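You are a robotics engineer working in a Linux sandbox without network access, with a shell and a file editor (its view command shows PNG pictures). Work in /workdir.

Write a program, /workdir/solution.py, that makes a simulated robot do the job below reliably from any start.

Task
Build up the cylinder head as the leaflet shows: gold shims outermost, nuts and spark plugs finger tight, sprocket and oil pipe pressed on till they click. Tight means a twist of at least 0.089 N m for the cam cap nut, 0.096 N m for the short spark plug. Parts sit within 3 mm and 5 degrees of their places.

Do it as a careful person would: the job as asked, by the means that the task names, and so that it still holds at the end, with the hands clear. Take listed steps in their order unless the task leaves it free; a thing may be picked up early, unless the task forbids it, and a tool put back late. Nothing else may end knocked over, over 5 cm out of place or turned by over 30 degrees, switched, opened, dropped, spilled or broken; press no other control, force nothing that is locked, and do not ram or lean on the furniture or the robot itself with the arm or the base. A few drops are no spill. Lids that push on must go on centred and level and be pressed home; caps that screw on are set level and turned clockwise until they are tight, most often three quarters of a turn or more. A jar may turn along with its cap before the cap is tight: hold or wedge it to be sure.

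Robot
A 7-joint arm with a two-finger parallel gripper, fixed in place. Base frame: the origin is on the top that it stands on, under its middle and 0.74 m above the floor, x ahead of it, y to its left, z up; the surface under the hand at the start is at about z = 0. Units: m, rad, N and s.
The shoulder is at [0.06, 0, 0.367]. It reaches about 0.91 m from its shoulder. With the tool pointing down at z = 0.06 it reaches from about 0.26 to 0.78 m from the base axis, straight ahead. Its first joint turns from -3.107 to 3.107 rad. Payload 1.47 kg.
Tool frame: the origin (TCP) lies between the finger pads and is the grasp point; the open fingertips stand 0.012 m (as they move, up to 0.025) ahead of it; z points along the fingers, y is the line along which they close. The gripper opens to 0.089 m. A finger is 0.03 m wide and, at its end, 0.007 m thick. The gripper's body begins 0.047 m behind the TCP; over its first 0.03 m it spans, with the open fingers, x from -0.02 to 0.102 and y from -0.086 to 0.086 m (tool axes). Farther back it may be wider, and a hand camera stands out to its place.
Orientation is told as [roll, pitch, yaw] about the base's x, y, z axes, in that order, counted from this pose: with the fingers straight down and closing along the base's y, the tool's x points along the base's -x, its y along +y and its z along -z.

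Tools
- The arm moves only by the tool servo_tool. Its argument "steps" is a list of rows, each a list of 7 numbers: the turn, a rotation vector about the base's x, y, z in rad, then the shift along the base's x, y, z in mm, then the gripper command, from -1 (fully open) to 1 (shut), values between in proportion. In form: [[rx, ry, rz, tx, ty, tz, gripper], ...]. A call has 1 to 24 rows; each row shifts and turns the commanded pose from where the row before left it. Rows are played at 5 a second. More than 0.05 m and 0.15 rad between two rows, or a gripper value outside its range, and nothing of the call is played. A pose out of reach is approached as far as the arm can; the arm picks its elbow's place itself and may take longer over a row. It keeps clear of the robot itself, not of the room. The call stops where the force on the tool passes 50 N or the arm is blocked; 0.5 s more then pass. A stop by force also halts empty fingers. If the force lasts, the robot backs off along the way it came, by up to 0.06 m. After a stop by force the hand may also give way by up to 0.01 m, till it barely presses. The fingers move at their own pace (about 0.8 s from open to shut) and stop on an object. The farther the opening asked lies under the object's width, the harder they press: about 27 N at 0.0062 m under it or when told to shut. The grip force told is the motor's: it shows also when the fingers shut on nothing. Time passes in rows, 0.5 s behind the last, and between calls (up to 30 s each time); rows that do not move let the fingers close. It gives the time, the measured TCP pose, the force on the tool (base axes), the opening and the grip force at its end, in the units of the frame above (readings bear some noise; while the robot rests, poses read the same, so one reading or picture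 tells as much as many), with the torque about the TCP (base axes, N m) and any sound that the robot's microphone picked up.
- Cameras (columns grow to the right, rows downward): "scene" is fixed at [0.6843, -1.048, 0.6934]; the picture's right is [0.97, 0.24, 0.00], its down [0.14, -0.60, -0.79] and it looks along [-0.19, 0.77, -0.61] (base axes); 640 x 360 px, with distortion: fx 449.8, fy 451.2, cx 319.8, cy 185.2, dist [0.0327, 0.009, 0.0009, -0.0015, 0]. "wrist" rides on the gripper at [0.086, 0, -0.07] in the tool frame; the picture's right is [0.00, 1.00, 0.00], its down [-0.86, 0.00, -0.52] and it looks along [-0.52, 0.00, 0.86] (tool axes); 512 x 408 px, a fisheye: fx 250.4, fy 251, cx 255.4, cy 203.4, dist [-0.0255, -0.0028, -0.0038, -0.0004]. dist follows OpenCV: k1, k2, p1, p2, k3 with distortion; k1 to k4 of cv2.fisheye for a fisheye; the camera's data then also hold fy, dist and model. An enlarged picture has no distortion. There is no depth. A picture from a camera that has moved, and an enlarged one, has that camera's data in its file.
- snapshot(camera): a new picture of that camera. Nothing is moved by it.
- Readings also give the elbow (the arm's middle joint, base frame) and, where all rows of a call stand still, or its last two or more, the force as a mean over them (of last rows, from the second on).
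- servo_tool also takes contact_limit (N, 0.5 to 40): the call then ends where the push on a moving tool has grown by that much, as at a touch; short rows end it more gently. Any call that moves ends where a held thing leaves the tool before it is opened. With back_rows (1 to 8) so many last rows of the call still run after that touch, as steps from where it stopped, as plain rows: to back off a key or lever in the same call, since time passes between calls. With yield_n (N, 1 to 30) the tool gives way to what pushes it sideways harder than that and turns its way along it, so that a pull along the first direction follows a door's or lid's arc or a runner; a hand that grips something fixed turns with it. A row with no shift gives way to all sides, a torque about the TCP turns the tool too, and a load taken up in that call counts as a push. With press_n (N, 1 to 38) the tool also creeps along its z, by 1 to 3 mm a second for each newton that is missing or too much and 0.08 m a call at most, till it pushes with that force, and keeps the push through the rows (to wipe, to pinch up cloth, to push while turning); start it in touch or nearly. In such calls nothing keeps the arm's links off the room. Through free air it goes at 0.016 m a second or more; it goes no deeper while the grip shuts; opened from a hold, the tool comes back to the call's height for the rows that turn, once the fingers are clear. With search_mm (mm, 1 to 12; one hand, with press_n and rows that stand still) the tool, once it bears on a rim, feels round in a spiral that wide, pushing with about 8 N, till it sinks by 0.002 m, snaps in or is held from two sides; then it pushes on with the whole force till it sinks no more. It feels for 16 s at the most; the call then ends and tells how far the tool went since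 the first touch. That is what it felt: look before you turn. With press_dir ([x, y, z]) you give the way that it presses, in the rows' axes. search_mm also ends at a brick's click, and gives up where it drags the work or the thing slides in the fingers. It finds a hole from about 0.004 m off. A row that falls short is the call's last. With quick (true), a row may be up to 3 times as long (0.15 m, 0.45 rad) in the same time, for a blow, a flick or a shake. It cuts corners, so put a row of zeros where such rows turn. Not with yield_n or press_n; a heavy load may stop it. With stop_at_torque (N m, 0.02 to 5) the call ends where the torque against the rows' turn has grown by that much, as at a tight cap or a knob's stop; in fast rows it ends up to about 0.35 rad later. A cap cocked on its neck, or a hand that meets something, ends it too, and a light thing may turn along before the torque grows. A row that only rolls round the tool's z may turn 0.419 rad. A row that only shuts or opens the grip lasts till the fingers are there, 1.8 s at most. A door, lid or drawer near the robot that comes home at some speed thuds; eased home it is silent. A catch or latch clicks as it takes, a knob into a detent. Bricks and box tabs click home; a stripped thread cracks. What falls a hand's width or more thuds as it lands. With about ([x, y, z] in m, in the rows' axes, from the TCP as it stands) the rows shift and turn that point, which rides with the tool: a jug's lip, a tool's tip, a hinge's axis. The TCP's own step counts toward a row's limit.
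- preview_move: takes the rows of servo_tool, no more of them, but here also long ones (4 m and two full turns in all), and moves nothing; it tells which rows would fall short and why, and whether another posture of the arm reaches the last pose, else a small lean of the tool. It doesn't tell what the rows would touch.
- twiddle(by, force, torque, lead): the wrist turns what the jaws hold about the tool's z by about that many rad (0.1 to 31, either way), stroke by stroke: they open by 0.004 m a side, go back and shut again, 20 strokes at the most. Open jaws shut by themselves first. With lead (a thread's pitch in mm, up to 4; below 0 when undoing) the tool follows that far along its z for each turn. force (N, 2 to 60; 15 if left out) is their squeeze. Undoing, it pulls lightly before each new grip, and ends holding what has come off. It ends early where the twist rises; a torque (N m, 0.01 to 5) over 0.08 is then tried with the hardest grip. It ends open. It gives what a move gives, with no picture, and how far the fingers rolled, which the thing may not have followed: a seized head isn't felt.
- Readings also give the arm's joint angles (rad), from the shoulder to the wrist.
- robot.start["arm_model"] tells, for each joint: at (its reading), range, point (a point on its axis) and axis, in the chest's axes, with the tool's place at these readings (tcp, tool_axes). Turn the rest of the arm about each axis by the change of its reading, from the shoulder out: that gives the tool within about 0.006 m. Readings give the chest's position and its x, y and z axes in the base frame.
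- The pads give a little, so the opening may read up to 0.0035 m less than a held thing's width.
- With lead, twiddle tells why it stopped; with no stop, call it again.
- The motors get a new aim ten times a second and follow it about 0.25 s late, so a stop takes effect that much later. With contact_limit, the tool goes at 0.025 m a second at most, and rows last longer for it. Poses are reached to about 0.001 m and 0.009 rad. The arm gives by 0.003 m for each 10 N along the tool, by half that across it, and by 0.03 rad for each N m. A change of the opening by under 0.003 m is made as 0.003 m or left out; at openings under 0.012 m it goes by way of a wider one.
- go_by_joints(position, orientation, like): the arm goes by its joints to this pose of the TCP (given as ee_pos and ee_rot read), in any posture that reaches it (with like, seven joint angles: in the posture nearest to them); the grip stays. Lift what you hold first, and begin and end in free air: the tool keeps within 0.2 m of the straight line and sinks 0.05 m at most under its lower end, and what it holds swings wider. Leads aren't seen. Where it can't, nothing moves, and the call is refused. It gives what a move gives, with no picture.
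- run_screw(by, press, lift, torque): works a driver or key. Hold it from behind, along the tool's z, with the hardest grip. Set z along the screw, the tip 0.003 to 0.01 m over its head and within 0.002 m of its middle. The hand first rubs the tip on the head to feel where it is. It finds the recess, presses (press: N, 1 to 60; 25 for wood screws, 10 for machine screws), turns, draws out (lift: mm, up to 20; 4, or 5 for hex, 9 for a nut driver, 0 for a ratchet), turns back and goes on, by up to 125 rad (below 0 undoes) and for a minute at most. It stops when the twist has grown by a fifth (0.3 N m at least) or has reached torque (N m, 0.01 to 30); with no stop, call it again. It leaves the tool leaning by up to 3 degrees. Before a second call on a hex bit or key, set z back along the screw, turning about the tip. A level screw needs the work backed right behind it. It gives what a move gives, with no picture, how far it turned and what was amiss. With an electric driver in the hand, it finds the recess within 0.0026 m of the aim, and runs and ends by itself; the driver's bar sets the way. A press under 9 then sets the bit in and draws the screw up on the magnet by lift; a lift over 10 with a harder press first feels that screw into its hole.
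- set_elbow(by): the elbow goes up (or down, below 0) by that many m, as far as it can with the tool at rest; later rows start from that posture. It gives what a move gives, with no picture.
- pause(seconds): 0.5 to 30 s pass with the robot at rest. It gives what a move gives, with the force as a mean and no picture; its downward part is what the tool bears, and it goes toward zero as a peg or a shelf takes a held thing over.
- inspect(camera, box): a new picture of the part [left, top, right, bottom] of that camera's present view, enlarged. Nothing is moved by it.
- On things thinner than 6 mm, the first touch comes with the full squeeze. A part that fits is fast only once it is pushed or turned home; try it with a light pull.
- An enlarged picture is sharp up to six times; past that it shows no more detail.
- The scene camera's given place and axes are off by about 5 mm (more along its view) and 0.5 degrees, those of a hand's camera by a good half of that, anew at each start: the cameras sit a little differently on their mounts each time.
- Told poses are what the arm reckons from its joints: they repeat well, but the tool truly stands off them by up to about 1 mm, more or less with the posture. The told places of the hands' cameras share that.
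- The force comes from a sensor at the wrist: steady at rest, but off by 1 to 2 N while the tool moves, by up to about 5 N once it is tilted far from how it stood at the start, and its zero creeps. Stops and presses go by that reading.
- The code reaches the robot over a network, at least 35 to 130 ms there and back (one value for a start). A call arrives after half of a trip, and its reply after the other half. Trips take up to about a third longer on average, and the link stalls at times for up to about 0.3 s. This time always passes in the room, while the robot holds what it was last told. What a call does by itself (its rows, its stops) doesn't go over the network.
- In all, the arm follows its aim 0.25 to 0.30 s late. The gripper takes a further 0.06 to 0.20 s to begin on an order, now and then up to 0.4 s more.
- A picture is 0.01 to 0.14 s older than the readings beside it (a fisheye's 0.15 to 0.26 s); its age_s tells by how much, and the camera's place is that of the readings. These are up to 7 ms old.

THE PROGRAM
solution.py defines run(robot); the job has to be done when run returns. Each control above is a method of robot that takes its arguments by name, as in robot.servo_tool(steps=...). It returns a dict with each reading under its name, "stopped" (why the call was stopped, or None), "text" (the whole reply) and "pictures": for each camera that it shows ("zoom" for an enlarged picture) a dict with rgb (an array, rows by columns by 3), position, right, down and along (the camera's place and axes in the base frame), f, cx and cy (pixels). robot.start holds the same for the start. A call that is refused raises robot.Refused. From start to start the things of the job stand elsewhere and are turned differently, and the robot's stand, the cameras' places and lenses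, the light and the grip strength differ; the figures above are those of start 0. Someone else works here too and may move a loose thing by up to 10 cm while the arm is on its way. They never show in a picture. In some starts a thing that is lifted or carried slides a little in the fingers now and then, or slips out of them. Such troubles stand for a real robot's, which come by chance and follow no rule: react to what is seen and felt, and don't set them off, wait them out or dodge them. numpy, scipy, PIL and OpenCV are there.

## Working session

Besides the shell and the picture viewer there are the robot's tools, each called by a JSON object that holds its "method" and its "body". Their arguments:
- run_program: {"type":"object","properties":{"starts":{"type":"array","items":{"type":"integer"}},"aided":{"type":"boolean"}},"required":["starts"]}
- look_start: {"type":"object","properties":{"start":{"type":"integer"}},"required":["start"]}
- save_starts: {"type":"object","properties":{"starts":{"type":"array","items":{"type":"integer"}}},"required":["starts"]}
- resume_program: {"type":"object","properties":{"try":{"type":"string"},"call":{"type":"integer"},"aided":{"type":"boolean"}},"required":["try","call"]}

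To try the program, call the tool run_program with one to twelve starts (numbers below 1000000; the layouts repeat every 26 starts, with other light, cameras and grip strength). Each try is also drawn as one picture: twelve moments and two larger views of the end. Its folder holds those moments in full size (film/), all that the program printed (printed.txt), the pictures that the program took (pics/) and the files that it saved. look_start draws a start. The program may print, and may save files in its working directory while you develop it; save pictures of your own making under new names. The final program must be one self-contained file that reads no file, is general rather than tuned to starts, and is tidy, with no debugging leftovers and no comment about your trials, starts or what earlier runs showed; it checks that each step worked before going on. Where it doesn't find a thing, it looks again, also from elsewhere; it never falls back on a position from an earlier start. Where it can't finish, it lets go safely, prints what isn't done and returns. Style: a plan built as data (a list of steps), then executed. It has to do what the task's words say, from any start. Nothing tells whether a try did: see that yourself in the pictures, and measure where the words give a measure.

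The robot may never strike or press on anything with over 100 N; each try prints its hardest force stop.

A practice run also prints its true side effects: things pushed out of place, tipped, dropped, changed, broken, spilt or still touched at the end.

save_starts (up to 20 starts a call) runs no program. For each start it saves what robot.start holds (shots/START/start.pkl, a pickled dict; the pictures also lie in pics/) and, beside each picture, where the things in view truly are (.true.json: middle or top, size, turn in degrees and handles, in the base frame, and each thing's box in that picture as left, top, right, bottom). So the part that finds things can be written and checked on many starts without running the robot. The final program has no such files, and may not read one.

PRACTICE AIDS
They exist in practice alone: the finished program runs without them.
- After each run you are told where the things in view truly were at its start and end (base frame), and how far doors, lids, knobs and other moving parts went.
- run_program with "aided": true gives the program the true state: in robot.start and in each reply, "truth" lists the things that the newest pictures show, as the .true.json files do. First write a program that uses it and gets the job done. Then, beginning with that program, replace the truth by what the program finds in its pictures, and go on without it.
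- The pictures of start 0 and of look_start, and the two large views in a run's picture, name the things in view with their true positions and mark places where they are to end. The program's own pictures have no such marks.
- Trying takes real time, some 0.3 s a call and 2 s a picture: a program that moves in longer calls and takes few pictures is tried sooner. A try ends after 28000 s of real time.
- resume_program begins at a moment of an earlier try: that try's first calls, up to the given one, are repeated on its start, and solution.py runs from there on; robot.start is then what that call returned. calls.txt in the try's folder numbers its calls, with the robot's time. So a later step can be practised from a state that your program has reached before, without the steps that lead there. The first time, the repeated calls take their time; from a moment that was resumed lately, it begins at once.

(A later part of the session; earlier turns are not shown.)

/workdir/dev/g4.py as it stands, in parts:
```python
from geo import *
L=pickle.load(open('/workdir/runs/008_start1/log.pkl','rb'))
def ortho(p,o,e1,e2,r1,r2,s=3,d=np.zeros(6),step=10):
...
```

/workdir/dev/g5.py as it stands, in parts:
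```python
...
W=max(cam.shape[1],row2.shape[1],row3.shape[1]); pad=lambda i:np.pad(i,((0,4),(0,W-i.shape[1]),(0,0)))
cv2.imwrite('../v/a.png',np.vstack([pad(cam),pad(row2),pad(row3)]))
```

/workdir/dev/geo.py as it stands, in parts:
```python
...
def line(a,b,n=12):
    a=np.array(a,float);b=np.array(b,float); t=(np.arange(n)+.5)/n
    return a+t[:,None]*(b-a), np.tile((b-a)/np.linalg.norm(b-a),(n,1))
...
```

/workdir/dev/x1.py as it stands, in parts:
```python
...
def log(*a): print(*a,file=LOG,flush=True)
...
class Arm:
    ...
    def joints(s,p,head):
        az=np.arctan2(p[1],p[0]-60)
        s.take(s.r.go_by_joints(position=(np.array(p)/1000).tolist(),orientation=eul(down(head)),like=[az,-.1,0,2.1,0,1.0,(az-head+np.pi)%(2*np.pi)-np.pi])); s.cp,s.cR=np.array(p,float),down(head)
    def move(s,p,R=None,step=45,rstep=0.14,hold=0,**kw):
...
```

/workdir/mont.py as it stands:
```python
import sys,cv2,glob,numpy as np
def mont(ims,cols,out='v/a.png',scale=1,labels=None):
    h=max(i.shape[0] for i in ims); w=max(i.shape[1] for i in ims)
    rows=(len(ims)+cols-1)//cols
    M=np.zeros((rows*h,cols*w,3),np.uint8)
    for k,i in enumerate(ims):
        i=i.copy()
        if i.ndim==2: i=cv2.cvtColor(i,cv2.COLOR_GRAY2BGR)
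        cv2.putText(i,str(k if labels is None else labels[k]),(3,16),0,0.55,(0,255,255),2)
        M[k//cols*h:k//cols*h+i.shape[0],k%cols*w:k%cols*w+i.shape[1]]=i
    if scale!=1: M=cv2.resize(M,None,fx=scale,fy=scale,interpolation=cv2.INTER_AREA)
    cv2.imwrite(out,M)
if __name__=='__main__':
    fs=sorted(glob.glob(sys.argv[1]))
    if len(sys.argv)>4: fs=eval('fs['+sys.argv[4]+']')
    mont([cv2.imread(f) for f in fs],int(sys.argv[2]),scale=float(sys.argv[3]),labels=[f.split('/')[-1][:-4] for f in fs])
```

View /workdir/v/a.png

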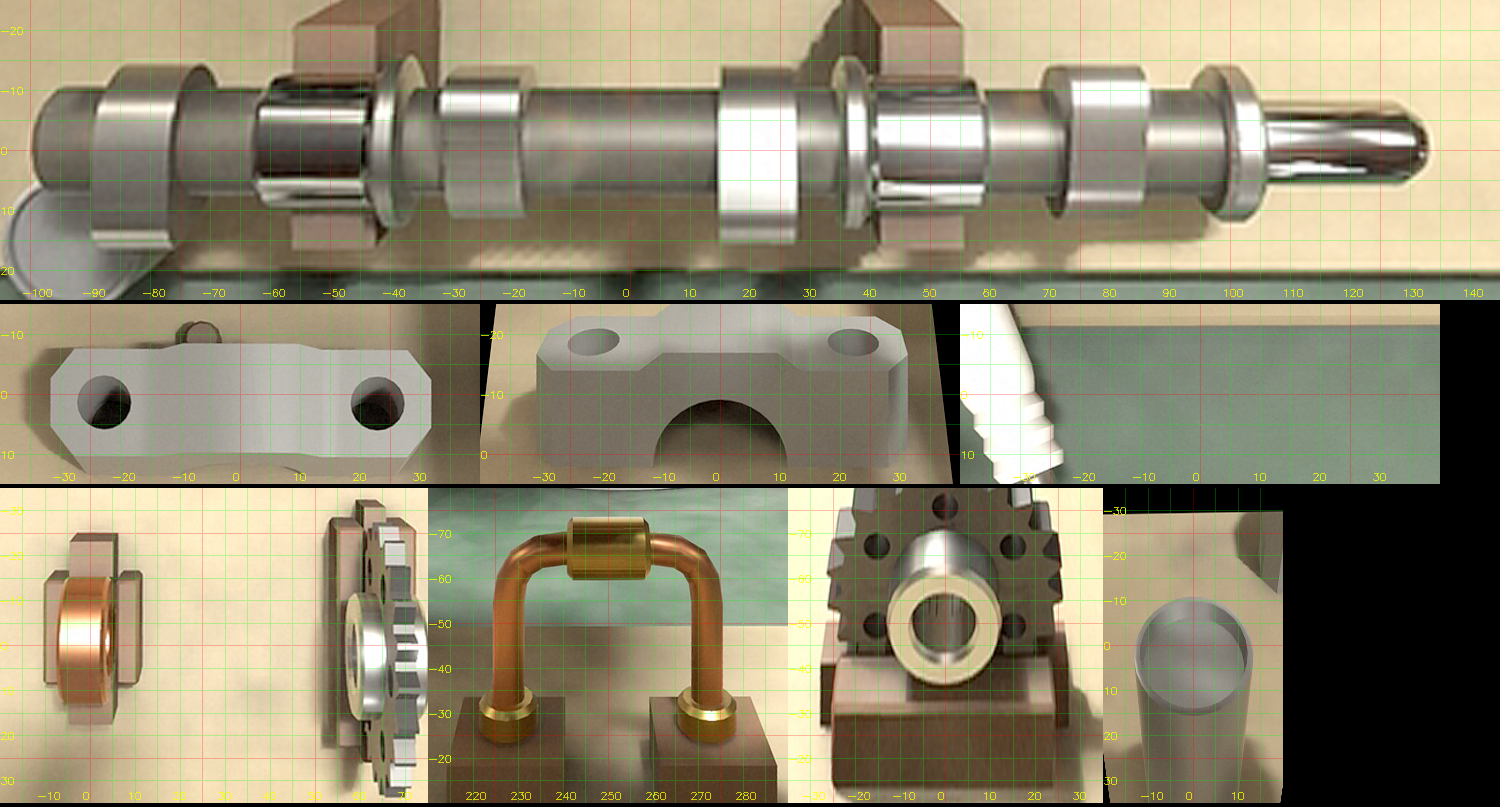

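```bash
mkdir -p /workdir/src; cd /workdir/src; cat > 10_geometry.py <<'E'
import itertools
from dataclasses import dataclass, field

import cv2
import numpy as np
from scipy.optimize import least_squares
from scipy.spatial import ConvexHull
from scipy.spatial.transform import Rotation

# ---------------------------------------------------------------- geometry (mm, rad; poses are 4 x 4 matrices)

PI = np.pi
EX, EY, EZ = np.eye(3)


def unit(v):
    return v / np.maximum(np.linalg.norm(v, axis=-1, keepdims=True), 1e-9)


def wrap(angle):
    return (angle + PI) % (2 * PI) - PI


def pose(position=(0, 0, 0), rotation=None):
    T = np.eye(4)
    T[:3, 3] = position
    if rotation is not None:
        T[:3, :3] = rotation
    return T


def shift(x=0.0, y=0.0, z=0.0):
    return pose((x, y, z))


def turn(rotvec):
    angle = float(np.sqrt(np.dot(rotvec, rotvec)))
    if angle < 1e-12:
        return np.eye(4)
    x, y, z = np.asarray(rotvec) / angle
    K = np.array([[0, -z, y], [z, 0, -x], [-y, x, 0]])
    return pose(rotation=np.eye(3) + np.sin(angle) * K + (1 - np.cos(angle)) * K @ K)


def rot_x(angle):
    return turn(EX * angle)


def rot_y(angle):
    return turn(EY * angle)


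def rot_z(angle):
    return turn(EZ * angle)


def inv(T):
    return pose(-T[:3, :3].T @ T[:3, 3], T[:3, :3].T)


def apply(T, points):
    return np.asarray(points) @ T[:3, :3].T + T[:3, 3]


def turned_about(T, point, rotvec):
    return pose(point) @ turn(rotvec) @ pose(-np.asarray(point)) @ T


def rotvec_between(A, B):
    """The turn, in the outer frame, that takes pose A to pose B."""
    return Rotation.from_matrix(B[:3, :3] @ A[:3, :3].T).as_rotvec()


def align(a, b):
    """The smallest turn that takes direction a to direction b."""
    axis = np.cross(a, b)
    return unit(axis) * np.arctan2(np.linalg.norm(axis), np.dot(a, b))


def heading_of(direction):
    return np.arctan2(direction[1], direction[0])


def box(x, y, z):
    return np.array(list(itertools.product(x, y, z)), float)


def lathe(profile, sides=24):
    """The corners of a convex body of revolution about z, from its (z, radius) pairs."""
    a = np.arange(sides) * 2 * PI / sides
    return np.array([(r * np.cos(t), r * np.sin(t), z) for z, r in profile for t in a])


def rod(z0, z1, radius, sides=24):
    return lathe([(z0, radius), (z1, radius)], sides)


def prism(outline, z0, z1):
    return np.array([(x, y, z) for x, y in outline for z in (z0, z1)], float)


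def ring(centre, radius, normal=EZ, span=(0, 2 * PI)):
    """A circle drawn on a face, as a chain of points and the face's normal."""
    a = np.linspace(*span, 25)
    side = unit(np.cross(normal, EZ)) if abs(normal[2]) < 0.9 else EX
    return np.asarray(centre) + radius * (np.outer(np.cos(a), side) + np.outer(np.sin(a), np.cross(side, normal))), normal


def frame_mark(x, y, z):
    corners = [(x[0], y[0]), (x[1], y[0]), (x[1], y[1]), (x[0], y[1]), (x[0], y[0])]
    return np.array([(a, b, z) for a, b in corners], float), EZ


class Shape:
    """A union of convex solids, with lines drawn on it; knows which of its edges a camera sees."""

    def __init__(self, solids, marks=(), spacing=1.5):
        self.hulls = [ConvexHull(points) for points in solids]
        self.planes = [np.unique(hull.equations.round(5), axis=0) for hull in self.hulls]
        self.corners = np.vstack([hull.points[hull.vertices] for hull in self.hulls])
        self.centre = (self.corners.min(0) + self.corners.max(0)) / 2
        self.radius = np.linalg.norm(self.corners - self.centre, axis=1).max()
        edges = [(a, b, normal, normal) for chain, normal in marks for a, b in zip(chain, chain[1:])]
        drawn = len(edges)
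        for hull in self.hulls:
            for i, (simplex, others) in enumerate(zip(hull.simplices, hull.neighbors)):
                for k, j in enumerate(others):
                    if j > i and hull.equations[i, :3] @ hull.equations[j, :3] < 0.9999:
                        a, b = hull.points[np.delete(simplex, k)]
                        edges.append((a, b, hull.equations[i, :3], hull.equations[j, :3]))
        rows = []
        for index, (a, b, first, second) in enumerate(edges):
            length = np.linalg.norm(b - a)
            n = max(1, round(length / spacing))
            sharp = index < drawn or first @ second < 0.6
            rows += [np.r_[a + (b - a) * (k + 0.5) / n, (b - a) / length, first, second, sharp, length / n] for k in range(n)]
        rows = np.array(rows)
        rows = rows[self.distance(rows[:, :3]) > -0.2]
        self.points, self.tangents, self.first, self.second = (rows[:, k:k + 3] for k in (0, 3, 6, 9))
        self.sharp, self.lengths = rows[:, 12] > 0, rows[:, 13]

    def distance(self, points):
        """A lower bound of each point's distance from the shape, below 0 inside."""
        return np.min([(points @ p[:, :3].T + p[:, 3]).max(1) for p in self.planes], axis=0)

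    def hides(self, points, eye, margin=-0.25):
        hidden = np.zeros(len(points), bool)
        for p in self.planes:
            start = points @ p[:, :3].T + p[:, 3] - margin
            rate = p[:, :3] @ eye + p[:, 3] - margin - start
            t = -start / np.where(np.abs(rate) < 1e-9, 1e-9, rate)
            hidden |= np.where(rate < 0, t, 0).max(1).clip(0) < np.where(rate < 0, 1, t).min(1).clip(None, 1)
        return hidden

    def edges_seen_from(self, eye):
        sight = eye - self.points
        a, b = (sight * self.first).sum(1) > 0, (sight * self.second).sum(1) > 0
        index = np.flatnonzero((a != b) | (self.sharp & a))
        return index[~self.hides(self.points[index], eye)]

    def skin(self, spacing=3.0):
        """Points spread over the surface."""
        found = []
        for hull in self.hulls:
            for a, b, c in hull.points[hull.simplices]:
                n = int(max(np.linalg.norm(b - a), np.linalg.norm(c - a), np.linalg.norm(c - b)) / spacing) + 1
                i, j = np.triu_indices(n + 1)
                found.append(a + np.outer(i / n, b - a) + np.outer(1 - j / n, c - a))
        found = np.vstack(found)
        return found[np.unique(np.round(found / spacing * 1.3), axis=0, return_index=True)[1]]

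E
cat > 30_vision.py <<'E'

# ---------------------------------------------------------------- pictures and fitting shapes to their edges

class View:
    """One picture with its camera. A hand camera's known mounting error is taken out."""

    def __init__(self, picture, mounting=np.eye(4), tool=None):
        u, _, vt = np.linalg.svd(np.column_stack([picture[k] for k in ("right", "down", "along")]))
        self.told = pose(np.asarray(picture["position"]) * 1000, u @ vt)
        self.camera = self.told @ mounting
        self.tool = tool
        self.focal = np.array([picture["f"], picture.get("fy", picture["f"])])
        self.middle = np.array([picture["cx"], picture["cy"]])
        self.distortion = picture.get("dist")
        self.rgb = np.ascontiguousarray(picture["rgb"])
        self.size = np.array(self.rgb.shape[1::-1])
        tone = cv2.GaussianBlur(np.log(self.rgb.astype(np.float32) + 20), (0, 0), 0.8)
        self.slopes = [cv2.Sobel(tone, cv2.CV_32F, dx, 1 - dx, scale=1 / 8) for dx in (1, 0)]
        self._maps = {}

    @property
    def eye(self):
        return self.camera[:3, 3]

    def project(self, points):
        local = (points - self.eye) @ self.camera[:3, :3]
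        xy = local[..., :2] / np.maximum(local[..., 2:], 1.0)
        if self.distortion is not None:
            r2 = (xy ** 2).sum(-1, keepdims=True).clip(0, 2)
            xy = xy * (1 + self.distortion[0] * r2 + self.distortion[1] * r2 ** 2)
        return xy * self.focal + self.middle

    def shows(self, pixels, border=2):
        return ((pixels >= border) & (pixels <= self.size - 1 - border)).all(-1)

    def scale_at(self, point):
        """Pixels per mm."""
        return self.focal[0] / max((point - self.eye) @ self.camera[:3, 2], 1.0)

    def ray(self, pixel):
        return self.camera[:3, :3] @ np.append((pixel - self.middle) / self.focal, 1)

    def sample(self, image, pixels):
        pixels = pixels.astype(np.float32)
        return cv2.remap(image, pixels[..., 0], pixels[..., 1], cv2.INTER_LINEAR)

    def contrast(self, pixels, normals):
        """The colour step across the given normals, less the step along them."""
        gx, gy = (self.sample(slope, pixels) for slope in self.slopes)
        nx, ny = normals[:, None, :1], normals[:, None, 1:]
        return np.linalg.norm(gx * nx + gy * ny, axis=-1) - 1.5 * np.linalg.norm(gx * ny - gy * nx, axis=-1)

    def edge_maps(self, step):
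        """Shrunk by `step`: for each of 12 directions, how surely an edge runs nearby."""
        if step not in self._maps:
            gx, gy = self.slopes
            maps = []
            for a in np.arange(12) * PI / 12:
                c, s = np.float32(np.cos(a)), np.float32(np.sin(a))
                across = np.linalg.norm(gx * c + gy * s, axis=-1)
                crisp = across - 1.5 * np.linalg.norm(gx * s - gy * c, axis=-1) - 0.5 * cv2.blur(across, (9, 9))
                sure = cv2.dilate(edge_certainty(crisp), np.ones((step + 1 + step % 2,) * 2))[::step, ::step]
                maps.append(cv2.GaussianBlur(sure, (3, 3), 0.6))
            self._maps[step] = np.array(maps)
        return self._maps[step]


def edge_certainty(contrast):
    return np.clip((contrast - 0.006) / 0.03, 0, 1)


def outline(shape, T, view, screens=()):
    """The shape's edge points that the view shows: their indices, pixels and normals in the picture."""
    index = shape.edges_seen_from(apply(inv(T), view.eye))
    points = apply(T, shape.points[index])
    pixels = view.project(points)
    keep = view.shows(pixels)
    for screen, S in screens:
        keep[keep] = ~screen.hides(apply(inv(S), points[keep]), apply(inv(S), view.eye))
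    index, points, pixels = index[keep], points[keep], pixels[keep]
    along = unit(view.project(points + 0.1 * shape.tangents[index] @ T[:3, :3].T) - pixels)
    return index, pixels, along[:, ::-1] * (1, -1)


def edge_profiles(view, pixels, normals, reach):
    offsets = np.arange(-int(2 * reach) - 6, int(2 * reach) + 7) / 2
    contrast = view.contrast(pixels[:, None] + offsets[None, :, None] * normals[:, None], normals)
    crisp = contrast[:, 6:-6] - 0.5 * np.minimum(contrast[:, :-12], contrast[:, 12:]).clip(0)
    return offsets[6:-6], contrast[:, 5:-5], crisp


def nearest_edges(view, pixels, normals, reach):
    """For each point, how far along its normal the likeliest edge lies, and how sure that edge is."""
    offsets, contrast, crisp = edge_profiles(view, pixels, normals, reach)
    before, here, after = contrast[:, :-2], contrast[:, 1:-1], contrast[:, 2:]
    sure = edge_certainty(crisp) * ((here >= before) & (here > after))
    liking = sure * np.abs(here) ** 0.3 * np.exp(-(offsets / reach) ** 2)
    at = np.arange(len(pixels)), liking.argmax(1)
    bend = np.minimum(before[at] - 2 * here[at] + after[at], -1e-6)
    return offsets[at[1]] + 0.25 * np.clip((before[at] - after[at]) / bend, -1, 1), sure[at]


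@dataclass
class Fit:
    pose: np.ndarray
    match: float = 0.0      # the share of the expected edges that are there
    length: float = 0.0     # of the expected edges, in mm

    @property
    def evidence(self):
        return (self.match - 0.4) * self.length


def judge(shape, T, views, screens=lambda view: ()):
    found = length = 0.0
    for view in views:
        index, pixels, normals = outline(shape, T, view, screens(view))
        if len(index):
            slack = max(1.2, 0.45 * view.scale_at(apply(T, shape.centre)))
            offset, sure = nearest_edges(view, pixels, normals, 1.5 * slack)
            found += (sure * np.exp(-(offset / slack) ** 4)) @ shape.lengths[index]
            length += shape.lengths[index].sum()
    return Fit(T, found / max(length, 1e-6), length / len(views))


def refine(shape, T, views, reaches=(3, 2, 1.2, 0.8), slack=(9, 9, 9, 0.3, 0.3, 0.3), axes=np.eye(3),
           screens=lambda view: (), prior=None):
    """Pulls pose T onto the pictures' edges. `reaches` are the search widths in mm, round by round;
    `slack` is how far the pose may be off `prior` along and about `axes`."""
    prior = T if prior is None else prior
    stiffness = np.kron(np.eye(2), axes.T) / np.array(slack)[:, None]
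    for reach in reaches:
        pairs = []
        for view in views:
            index, pixels, normals = outline(shape, T, view, screens(view))
            if len(index) > 5:
                scale = view.scale_at(apply(T, shape.centre))
                width = max(2.0, reach * scale)
                offset, sure = nearest_edges(view, pixels, normals, width)
                pairs.append((view, shape.points[index], pixels + offset[:, None] * normals, normals, sure, width))
        for _ in range(4):
            centre = apply(T, shape.centre)
            rows, errors = [stiffness], [stiffness @ np.r_[apply(prior, shape.centre) - centre, rotvec_between(T, prior)]]
            for view, local, target, normals, sure, width in pairs:
                points = apply(T, local)
                pixels = view.project(points)
                error = ((target - pixels) * normals).sum(1)
                slope = np.column_stack([((view.project(points + e) - pixels) * normals).sum(1) for e in 0.01 * np.eye(3)]) * 100
                weight = np.sqrt(sure / (1 + (3 * error / width) ** 2)) / width
                rows.append(np.column_stack([slope, np.cross(points - centre, slope)]) * weight[:, None])
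                errors.append(error * weight)
            step = np.linalg.lstsq(np.vstack(rows), np.concatenate(errors), rcond=None)[0]
            T = pose(step[:3]) @ turned_about(T, centre, step[3:])
    return judge(shape, T, views, screens)


def slide(shape, T, view, reach, screens=(), grain=1.0):
    """The best match of the shape when it slides level by up to `reach` mm."""
    centre = apply(T, shape.centre)
    scale = view.scale_at(centre)
    step = max(1, round(grain * scale))
    maps = view.edge_maps(step)
    index, pixels, normals = outline(shape, T, view, screens)
    if len(index) < 8:
        return Fit(T)
    pick = slice(None, None, 1 + len(index) // 200)
    n = int(reach * scale / step) + 1
    cells = np.round(pixels[pick] / step).astype(int)
    bins = np.round(np.arctan2(normals[pick, 1], normals[pick, 0]) / PI * 12).astype(int) % 12
    key = step, n
    if key not in view._maps:
        view._maps[key] = np.pad(maps, ((0, 0), (n, n + 1), (n, n + 1)))
    padded, total = view._maps[key], np.zeros((2 * n + 1, 2 * n + 1), np.float32)
    for (x, y), k in zip(cells, bins):
        total += padded[k, y:y + 2 * n + 1, x:x + 2 * n + 1]
    y, x = np.unravel_index(total.argmax(), total.shape)
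    ray = view.ray(view.project(centre) + step * np.array([x - n, y - n]))
    moved = view.eye + ray * (centre[2] - view.eye[2]) / ray[2]
    return Fit(pose(moved - centre) @ T, total.max() / len(cells), shape.lengths[index].sum())

E
cat > 20_models.py <<'E'

# ---------------------------------------------------------------- the kit
# Head frame: x along the camshaft toward the chain end, y toward the leaflet, z up from the table.

BOARD_TOP, LOW_DECK, DECK, CAM_AXIS, STUD_TOP = 15.0, 58.0, 75.0, 101.0, 125.0
BORES, SADDLES, STUD_Y, PORT_X, PORT_Y, PLUG_Y = (-78, -22, 22, 78), (-50, 50), 23, 22, 35, -64
ALONG_X = rot_y(PI / 2)

HEAD = Shape(
    [box((-100, 100), (-37, 48), (BOARD_TOP, DECK)), box((-100, 100), (-87, -30), (BOARD_TOP, LOW_DECK))]
    + [box((x - 9, x + 9), (s * 11.15, s * 32), (DECK - 1, CAM_AXIS)) for x in SADDLES for s in (-1, 1)]
    + [box((x - 9, x + 9), (-13, 13), (DECK - 1, CAM_AXIS - 11)) for x in SADDLES]
    + [lathe([(CAM_AXIS - 1, 3.9), (STUD_TOP - 1.2, 3.9), (STUD_TOP, 2.8)], 12) + (x, s * STUD_Y, 0)
       for x in SADDLES for s in (-1, 1)],
    [ring((x, 0, DECK), 14) for x in BORES]
    + [ring((s * PORT_X, PORT_Y, DECK), r) for s in (-1, 1) for r in (4.22, 7.27)]
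    + [ring((x, PLUG_Y, LOW_DECK), r) for x in SADDLES for r in (7.09, 12.26)]
    + [frame_mark((70, 98), (-72, -56), LOW_DECK), frame_mark((-25, 25), (-74, -54), LOW_DECK)], spacing=4)

TAPPET = Shape([lathe([(0, 12.5), (1, 13.5), (23.5, 13.5), (24, 13)])], [ring((0, 0, 24), 11.7)])
SHIM = Shape([lathe([(0, 10.4), (0.6, 11), (3.4, 11), (4, 10.4)])])
NUT = Shape([rod(0, 13, 7.5, 6)], [ring((0, 0, 13), 4.1), ring((0, 0, 0), 4.1, -EZ)], spacing=1)
CAP = Shape(
    [prism([(sx * x, sy * y) for x, y in ((32, 5), (28, 9)) for sx in (-1, 1) for sy in (-1, 1)], 0, 16),
     np.vstack([box((-14, 14), (-9, 9), (15, 16)), box((-10, 10), (-9, 9), (19,))])],
    [ring((s * STUD_Y, 0, z), 4.4, n) for s in (-1, 1) for z, n in ((16, EZ), (0, -EZ))]
    + [ring((0, s * 9, 0), 11.2, s * EY, (0, PI)) for s in (-1, 1)])
PLUG = Shape([rod(0, 10, 6.8), rod(10, 18, 9.5), rod(18, 27, 11, 6), lathe([(27, 6.3), (45, 6), (57, 5)]), rod(57, 66, 2.8, 12)])
SPACER = Shape([lathe([(-5, 13.3), (-4.3, 14), (4.3, 14), (5, 13.3)])], [ring((0, 0, s * 5), 7.6, s * EZ) for s in (-1, 1)])
SPROCKET = Shape([rod(-7, 7, 12), rod(-2.5, 2.5, 25)], [ring((0, 0, s * 7), 7.5, s * EZ) for s in (-1, 1)])
PIPE = Shape(
    [rod(0, 38, 3.5, 12) + (s * PORT_X, 0, 0) for s in (-1, 1)]
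    + [lathe([(8, 6.3), (12, 6.3), (13, 5.3)], 16) + (s * PORT_X, 0, 0) for s in (-1, 1)]
    + [apply(shift(z=47) @ ALONG_X, rod(-14, 14, 3.5, 12)), apply(shift(z=47) @ ALONG_X, lathe([(-9, 5.7), (-8.2, 6.5), (8.2, 6.5), (9, 5.7)]))])
CAMSHAFT = Shape(
    [rod(-96, 100, 8.5), rod(100, 104, 13), lathe([(104, 7), (129, 7), (133, 4.5)])]
    + [rod(x - 9, x + 9, 11) for x in SADDLES] + [rod(s * 36, s * 40, 14.5) for s in (-1, 1)]
    + [rod(x - 6, x + 6, 12) for x in BORES], spacing=2.5)

E
cd ..; cat > dev/lib.py <<'E'
import glob,sys,pickle
sys.path.insert(0,'/workdir')
from mont import mont
for _f in sorted(glob.glob('/workdir/src/[1-8]*.py')): exec(compile(open(_f).read(),_f,'exec'))
np.set_printoptions(precision=2,suppress=True,linewidth=170)
def over(view,items,s=1,crop=None,gamma=.8,screens=()):
    im=(255*(view.rgb[:,:,::-1]/255.)**gamma).astype(np.uint8); o=np.zeros(2)
    if crop is not None:
        c=view.project(np.array(crop[0])); h=crop[1]*view.scale_at(np.array(crop[0])); o=c-h; s=crop[2]/(2*h)
        im=cv2.warpAffine(im,np.array([[s,0,-o[0]*s],[0,s,-o[1]*s]]),(crop[2],crop[2]),flags=cv2.INTER_CUBIC)
    elif s!=1: im=cv2.warpAffine(im,np.array([[s,0,0],[0,s,0.]]),tuple(int(v) for v in view.size*s),flags=cv2.INTER_CUBIC)
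    for k,(shape,T) in enumerate(items):
        for q in outline(shape,T,view,screens)[1]: cv2.circle(im,tuple(np.round((q-o)*s*8).astype(int)),7,(0,0,255) if k%2==0 else (255,0,255),-1,cv2.LINE_AA,3)
    return im
def show(T): return 'p%s z%s x%s'%(T[:3,3].round(1),T[:3,2].round(2),T[:3,0].round(2))
E
cat > dev/t1.py <<'E'
from lib import *
import time
L6=pickle.load(open('/workdir/runs/006_start1/log.pkl','rb'))
M=shift(1.2,-1.6,1.3)@turn(np.array([1.3,-1.05,-3.2])/1000)
V=[View(p,M) for p in L6]; ims=[]
H=shift(464.55,-261.75,0)@rot_z(np.radians(90.8))
for name,shape,T,idx,r in (('cap',CAP,shift(440,-428,15)@rot_z(np.radians(86)),range(0,4),38),('tap',TAPPET,shift(395,-503,15),range(4,8),20),('nut',NUT,shift(365,-402,15)@rot_z(np.radians(87+30)),range(8,12),12),
  ('plug',PLUG,shift(563,-109,24)@rot_z(np.radians(21))@rot_y(PI/2),range(24,28),38),('spacer',SPACER,H@shift(225,4,35)@ALONG_X,range(28,32),22),('spr',SPROCKET,H@shift(290,4,48)@ALONG_X,range(28,32),34),('pipe',PIPE,H@shift(250,99,20),range(32,36),40)):
    vs=[V[i] for i in idx]; t=time.time()
    T=slide(shape,T,vs[1],12).pose
    f=refine(shape,T,vs,(4,4,3,3,2,1.2,.8)); print(name,show(inv(H)@f.pose if idx[0]>=28 else f.pose),round(f.match,2),round(time.time()-t,2))
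    for v in (vs[0],vs[1],vs[3]): ims.append(over(v,[(shape,f.pose)],crop=(apply(f.pose,shape.centre),r,300)))
mont(ims,6,'/workdir/v/a.png')
E
cd dev; python3 t1.py
```

```text
cap p[ 440.6 -428.2   13.2] z[-0. -0.  1.] x[0.07 1.   0.  ] 0.55 0.28
tap p[ 395.  -503.1   13.9] z[ 0.03 -0.    1.  ] x[ 1.   -0.03 -0.03] 0.64 0.21
nut p[ 365.6 -402.    13.4] z[0.01 0.01 1.  ] x[-0.51  0.86 -0.  ] 0.71 0.22
plug p[561.9 -96.6  20.3] z[0.9  0.43 0.  ] x[-0.08  0.18 -0.98] 0.19 0.23
spacer p[224.    3.3  33. ] z[ 1.    0.03 -0.05] x[-0.05  0.1  -0.99] 0.57 0.19
spr p[289.3   3.4  45.5] z[1.   0.   0.02] x[ 0.02 -0.02 -1.  ] 0.45 0.07
pipe p[249.4  98.5  19.8] z[0. 0. 1.] x[ 1.  0. -0.] 0.56 0.23
```

View /workdir/v/a.png

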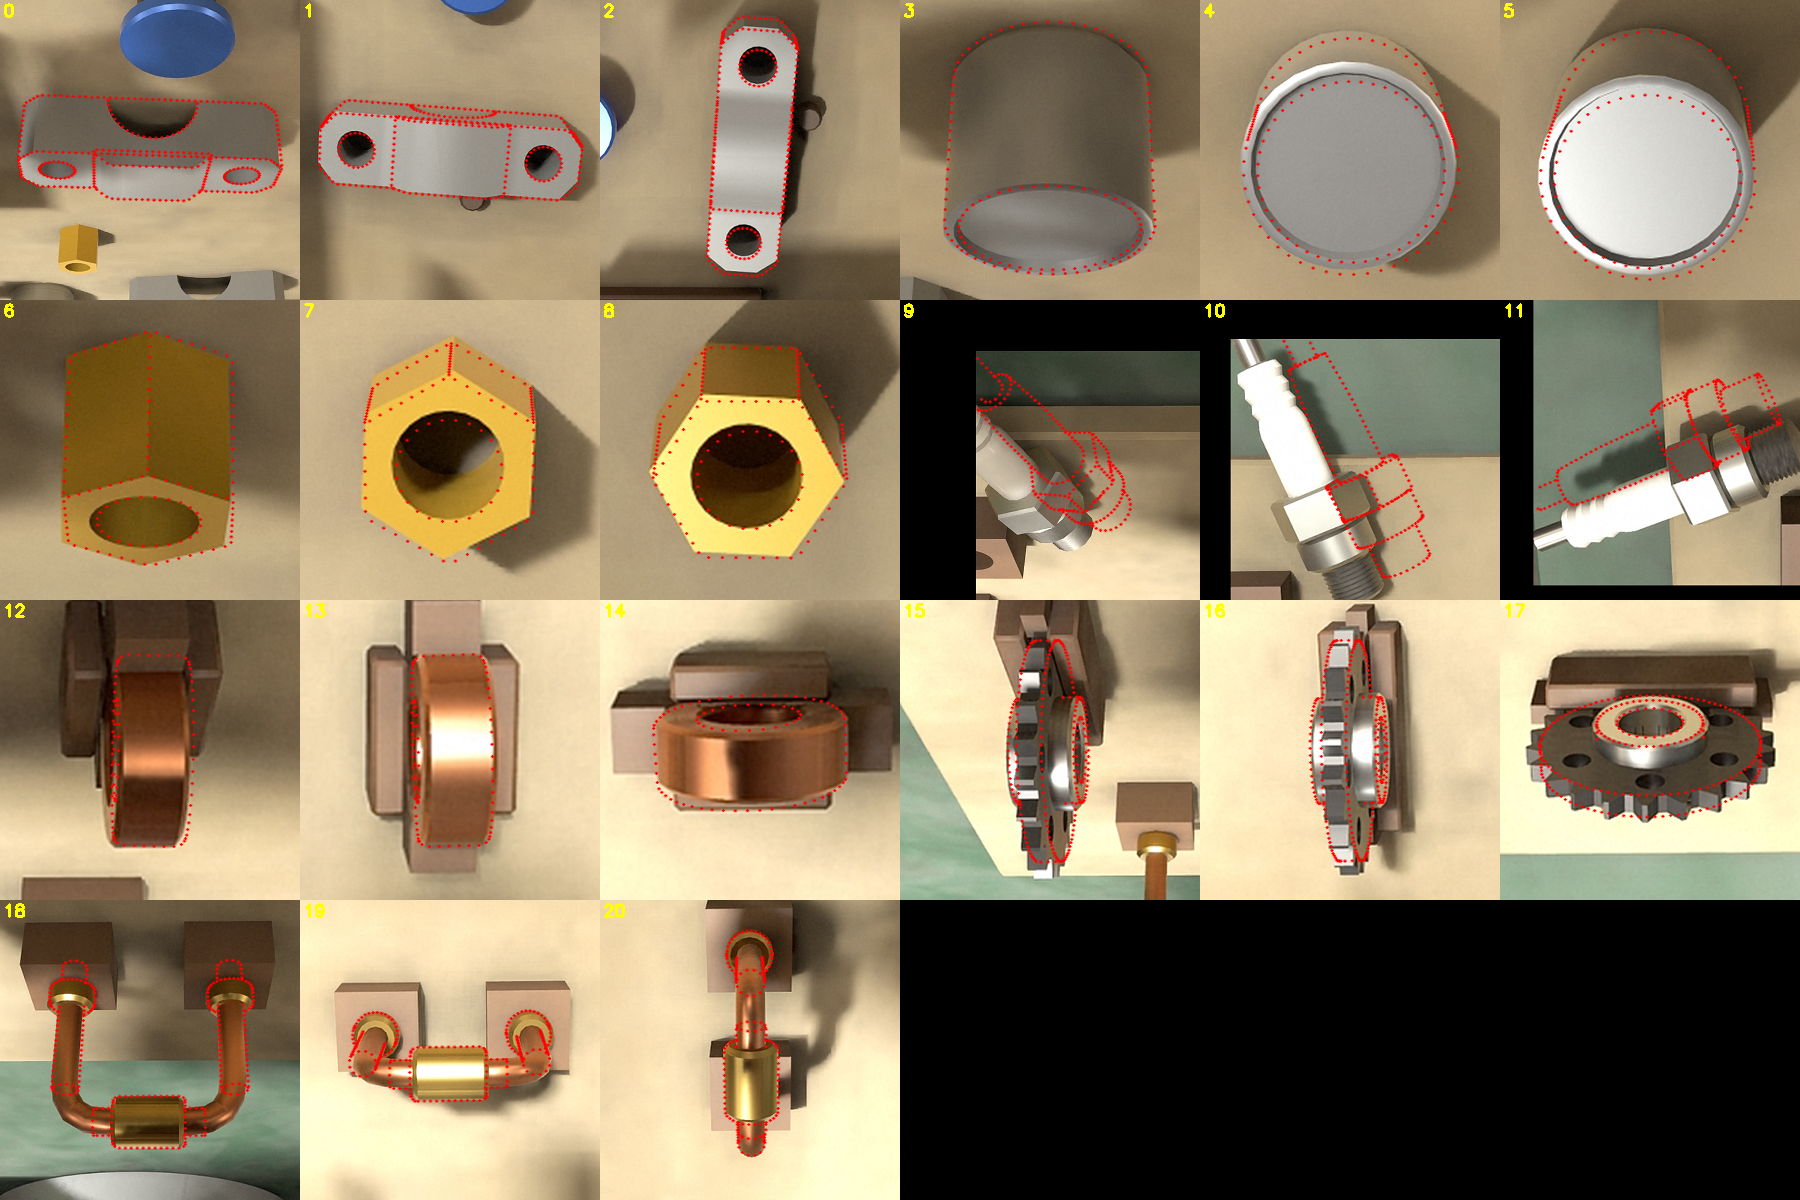

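```bash
cd /workdir/dev; cat > t2.py <<'E'
from lib import *
import time
L6=pickle.load(open('/workdir/runs/006_start1/log.pkl','rb'))
M=shift(1.2,-1.6,-.3)@turn(np.array([1.3,-1.05,-3.2])/1000)
V=[View(p,M) for p in L6]; ims=[]
H=shift(464.55,-261.75,0)@rot_z(np.radians(90.8))
def soft(shape,T,v,w):
    i,px,n=outline(shape,T,v); s=v.scale_at(apply(T,shape.centre)); o,su=nearest_edges(v,px,n,2.5*w*s)
    return (su*np.exp(-(o/s/w)**2))@shape.lengths[i]/shape.lengths[i].sum()
def dims(name,mk,P,T,vs,r,steps=(.6,.3,.15)):
    P=dict(P); sh=mk(**P); Ts=[refine(sh,T,[v],(2,1.5,1,.8),slack=(1,1,1,.03,.03,.03)).pose for v in vs]
    for st in steps:
      for rep in range(2):
        w=max(st*1.2,.25); sc=lambda sh:sum(soft(sh,t,v,w) for t,v in zip(Ts,vs)); best=sc(mk(**P))
        for k in P:
            for sg in(1,-1):
                for _ in range(4):
                    Q=dict(P); Q[k]+=sg*st; s=sc(mk(**Q))
                    if s>best: best,P=s,Q
                    else: break
        sh=mk(**P); Ts=[refine(sh,t,[v],(w*2,w*2),slack=(1,1,1,.03,.03,.03)).pose for t,v in zip(Ts,vs)]
    print(name,{k:round(v,2) for k,v in P.items()},round(best/len(vs),2),[t[:3,3].round(1) for t in Ts][:3])
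    for t,v in list(zip(Ts,vs))[:3]: ims.append(over(v,[(sh,t)],crop=(apply(t,sh.centre),r,300)))
mkplug=lambda rt,z1,r1,z2,rh,z3,rc,z4,rd,z5,re,z6:Shape([rod(0,z1,rt),rod(z1,z2,r1),rod(z2,z3,rh,6),lathe([(z3,rc),(z4,rc),(z5,rd)]),rod(z5,z6,re,12)])
P=dict(rt=6.8,z1=9,r1=9.5,z2=17,rh=11,z3=27,rc=6.3,z4=43,rd=5,z5=59,re=2.8,z6=66); sh=mkplug(**P)
c=[slide(sh,shift(565,-92,24)@rot_z(a)@rot_y(PI/2)@rot_z(b)@shift(z=-22),V[25],20) for a in np.radians(range(14,30,3)) for b in (0,PI/6)]
T=refine(sh,max(c,key=lambda f:f.match).pose,V[25:28],(3,3,2,2,1)).pose; print(show(T))
dims('plug',mkplug,P,T,V[25:28],40,(1,.5,.25))
dims('tap',lambda r,rb,c,ri,rt:Shape([lathe([(0,rb),(c,r),(23.5,r),(24,rt)])],[ring((0,0,24),ri)]),dict(r=13.5,rb=12.5,c=1,ri=11.7,rt=13),shift(395,-503,15),V[4:8],20,(.3,.15))
dims('nut',lambda r,h:Shape([rod(0,h,7.5,6)],[ring((0,0,h),r)],spacing=1),dict(r=4.1,h=13),shift(365.5,-402,15)@rot_z(np.radians(120)),V[8:12],12,(.3,.1))
dims('cap',lambda a,b,h,h2,x1,x2,r,ra:Shape([prism([(sx*x,sy*y) for x,y in ((32,a),(b,9)) for sx in(-1,1) for sy in(-1,1)],0,h),np.vstack([box((-x1,x1),(-9,9),(h,)),box((-x1+1,x1-1),(-9,9),(h-1,)),box((-x2,x2),(-9,9),(h2,))])],[ring((s*23,0,h),r) for s in(-1,1)]+[ring((0,s*9,0),ra,s*EY,(0,PI)) for s in(-1,1)]),dict(a=5,b=28,h=16,h2=19,x1=14,x2=10,r=4.4,ra=11.2),shift(440.5,-428,15)@rot_z(np.radians(86)),V[0:4],38)
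dims('spr',lambda a,r,t,R,ri:Shape([rod(-a,a,r),rod(-t,t,R)],[ring((0,0,s*a),ri,s*EZ) for s in(-1,1)]),dict(a=7,r=12,t=2.5,R=25,ri=7.5),H@shift(289.3,3.4,47)@ALONG_X,V[28:32],34)
dims('pipe',lambda r,f0,f1,rf,h,sl,rs,x:Shape([rod(f0,h-9,r,12)+(s*x,0,0) for s in(-1,1)]+[lathe([(f0,rf),(f1,rf),(f1+1,rf-1)],16)+(s*x,0,0) for s in(-1,1)]+[apply(shift(z=h)@ALONG_X,rod(-14,14,r,12)),apply(shift(z=h)@ALONG_X,lathe([(-sl,rs-.8),(.8-sl,rs),(sl-.8,rs),(sl,rs-.8)]))]),dict(r=3.5,f0=8,f1=12,rf=6.3,h=47,sl=9,rs=6.5,x=22),H@shift(249.4,98.5,21),V[32:36],40)
mont(ims,6,'/workdir/v/a.png')
E
time python3 t2.py
```

```text
p[557.3 -83.2  21.9] z[0.92 0.39 0.01] x[-0.19  0.47 -0.86]
plug {'rt': 6.8, 'z1': 9.0, 'r1': 10.0, 'z2': 17, 'rh': 12, 'z3': 28, 'rc': 6.3, 'z4': 42.75, 'rd': 5, 'z5': 60.5, 're': -1.2, 'z6': 65.25} 0.68 [array([556.8, -83.2,  22.6]), array([556.9, -83.3,  23. ]), array([557.5, -83.9,  22.5])]
tap {'r': 13.5, 'rb': 12.2, 'c': 1.45, 'ri': 12.15, 'rt': 12.85} 0.87 [array([ 396.2, -503. ,   14.9]), array([ 396.6, -502.8,   15.5]), array([ 395.1, -502.7,   15.2])]
nut {'r': 4.3, 'h': 13} 0.97 [array([ 366.3, -401.5,   13.8]), array([ 366.7, -401.9,   15.4]), array([ 365.2, -401.3,   15.5])]
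cap {'a': 3.95, 'b': 27.85, 'h': 16, 'h2': 19, 'x1': 14.45, 'x2': 9.1, 'r': 4.55, 'ra': 11.2} 0.75 [array([ 441.8, -428. ,   14. ]), array([ 441.4, -428.1,   15.1]), array([ 439.9, -427.8,   15.3])]
spr {'a': 7, 'r': 12.3, 't': 2.2, 'R': 25, 'ri': 7.8} 0.37 [array([456.7,  28.1,  46.8]), array([457. ,  27. ,  47.8]), array([457.3,  28.1,  46.9])]
pipe {'r': 3.5, 'f0': 8.15, 'f1': 13.5, 'rf': 6.45, 'h': 47, 'sl': 9, 'rs': 6.2, 'x': 22} 0.59 [array([363.8, -13.4,  20.2]), array([362.8, -14.4,  20.8]), array([362.2, -13. ,  20.6])]
real	0m15.891s
user	0m15.551s
sys	0m0.458s
```

View /workdir/v/a.png

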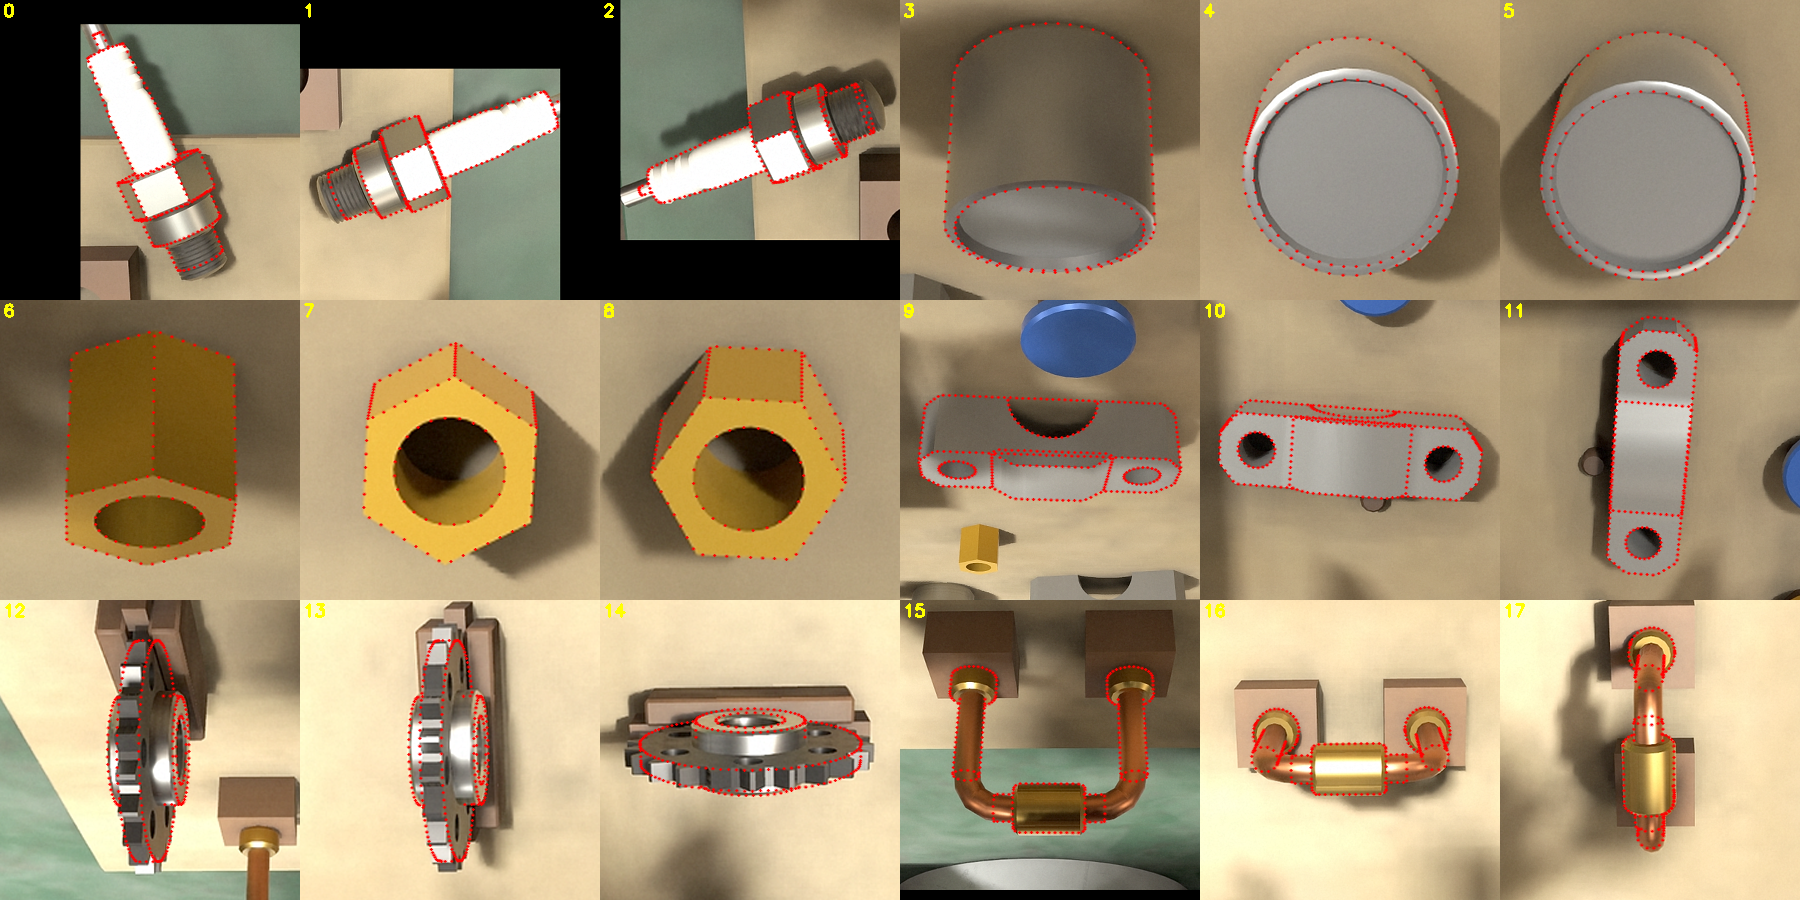

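```bash
cd /workdir
cd dev; cat > t3.py <<'E'
from lib import *
for s in (0,1,4,7,13):
    st=pickle.load(open(f'/workdir/shots/{s}/start.pkl','rb')); v=View(st['pictures']['wrist'])
    T=pose(np.array(st['ee_pos'])*1000,Rotation.from_euler('xyz',st['ee_rot']).as_matrix()@np.diag([-1.,1,-1])); print(show(inv(T)@v.told))
def tri(vs,ps):
    A=np.zeros((3,3));b=np.zeros(3)
    for v,p in zip(vs,ps): r=unit(v.ray(np.array(p,float))); M=np.eye(3)-np.outer(r,r); A+=M; b+=M@v.eye
    return np.linalg.solve(A,b)
import json
def load(f):
    d=json.load(open(f+'.json')); d['rgb']=cv2.imread(f+'.png')[:,:,::-1]; return d
M=shift(1.2,-1.6,-.3)@turn(np.array([1.3,-1.05,-3.2])/1000)
H=shift(458.6,-270.2,0)@rot_z(PI/2)
z=View(load('/workdir/runs/003_start1/pics/001_zoom'))
def onz(v,p,h): r=v.ray(np.array(p,float)); return apply(inv(H),v.eye+r*(h-v.eye[2])/r[2])
L=pickle.load(open('/workdir/runs/008_start1/log.pkl','rb')); w=View(L[5],M); k=512/377
a,b=onz(w,((1202-886)*k,(492-378)*k),1),onz(w,((923-886)*k,(545-378)*k),1); print(a,b,np.linalg.norm(a-b),onz(z,(281,350),1),onz(z,(529,147),1))
e=unit(b-a); r=np.linalg.inv(H)[:3,:3]@z.ray(np.array([104,169.])); o=apply(inv(H),z.eye); t=(a-o)@e/(r@e); c=o+t*r; print(c,np.linalg.norm((c-a)[:2]))
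def ortho(vs,z,r1,r2,s):
    A,B=np.meshgrid(np.arange(*r1,1/s),np.arange(r2[1],r2[0],-1/s)); P=apply(H,np.stack([A,B,A*0+z],-1)); im=np.zeros(A.shape+(3,),np.uint8)
    for v in vs:
        q=v.project(P); ok=v.shows(q); im[ok]=v.sample(v.rgb,q)[ok][:,::-1]
    ov=im.copy()
    for t in range(-500,500,20):
        x=int((t-r1[0])*s); y=int((r2[1]-t)*s); col=(0,0,255) if t%100==0 else (0,255,0); cv2.line(ov,(x,0),(x,9999),col); cv2.line(ov,(0,y),(9999,y),col)
        if t%40==0: cv2.putText(im,str(t),(x-12,10),0,.35,(0,255,255),1); cv2.putText(im,str(t),(0,y+4),0,.35,(0,255,255),1)
    return cv2.addWeighted(im,.8,ov,.2,0)
Z=[View(load('/workdir/runs/003_start1/pics/00%d_zoom'%i)) for i in (1,7,9,8,6)]
sc=View(pickle.load(open('/workdir/shots/1/start.pkl','rb'))['pictures']['scene'])
cv2.imwrite('../v/a.png',ortho([sc]+Z,15,(-380,380),(-190,230),2))
E
python3 t3.py
```

```text
p[ 86.3  -0.4 -69.6] z[-0.52 -0.    0.86] x[0. 1. 0.]
p[ 85.8  -0.3 -69.1] z[-0.52 -0.    0.86] x[-0.  1.  0.]
p[ 86.6   0.2 -69.2] z[-0.52 -0.    0.86] x[-0.  1.  0.]
p[ 86.4   0.2 -69.5] z[-0.52  0.    0.86] x[ 0.  1. -0.]
p[ 86.3   0.1 -69.4] z[-0.52  0.    0.86] x[0. 1. 0.]
[-306.26  196.81    1.  ] [110.49 283.54   1.  ] 425.68357679529663 [-302.72  206.21    1.  ] [105.26 286.88   1.  ]
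[-344.78  381.91  224.01] 189.06192338145485
```

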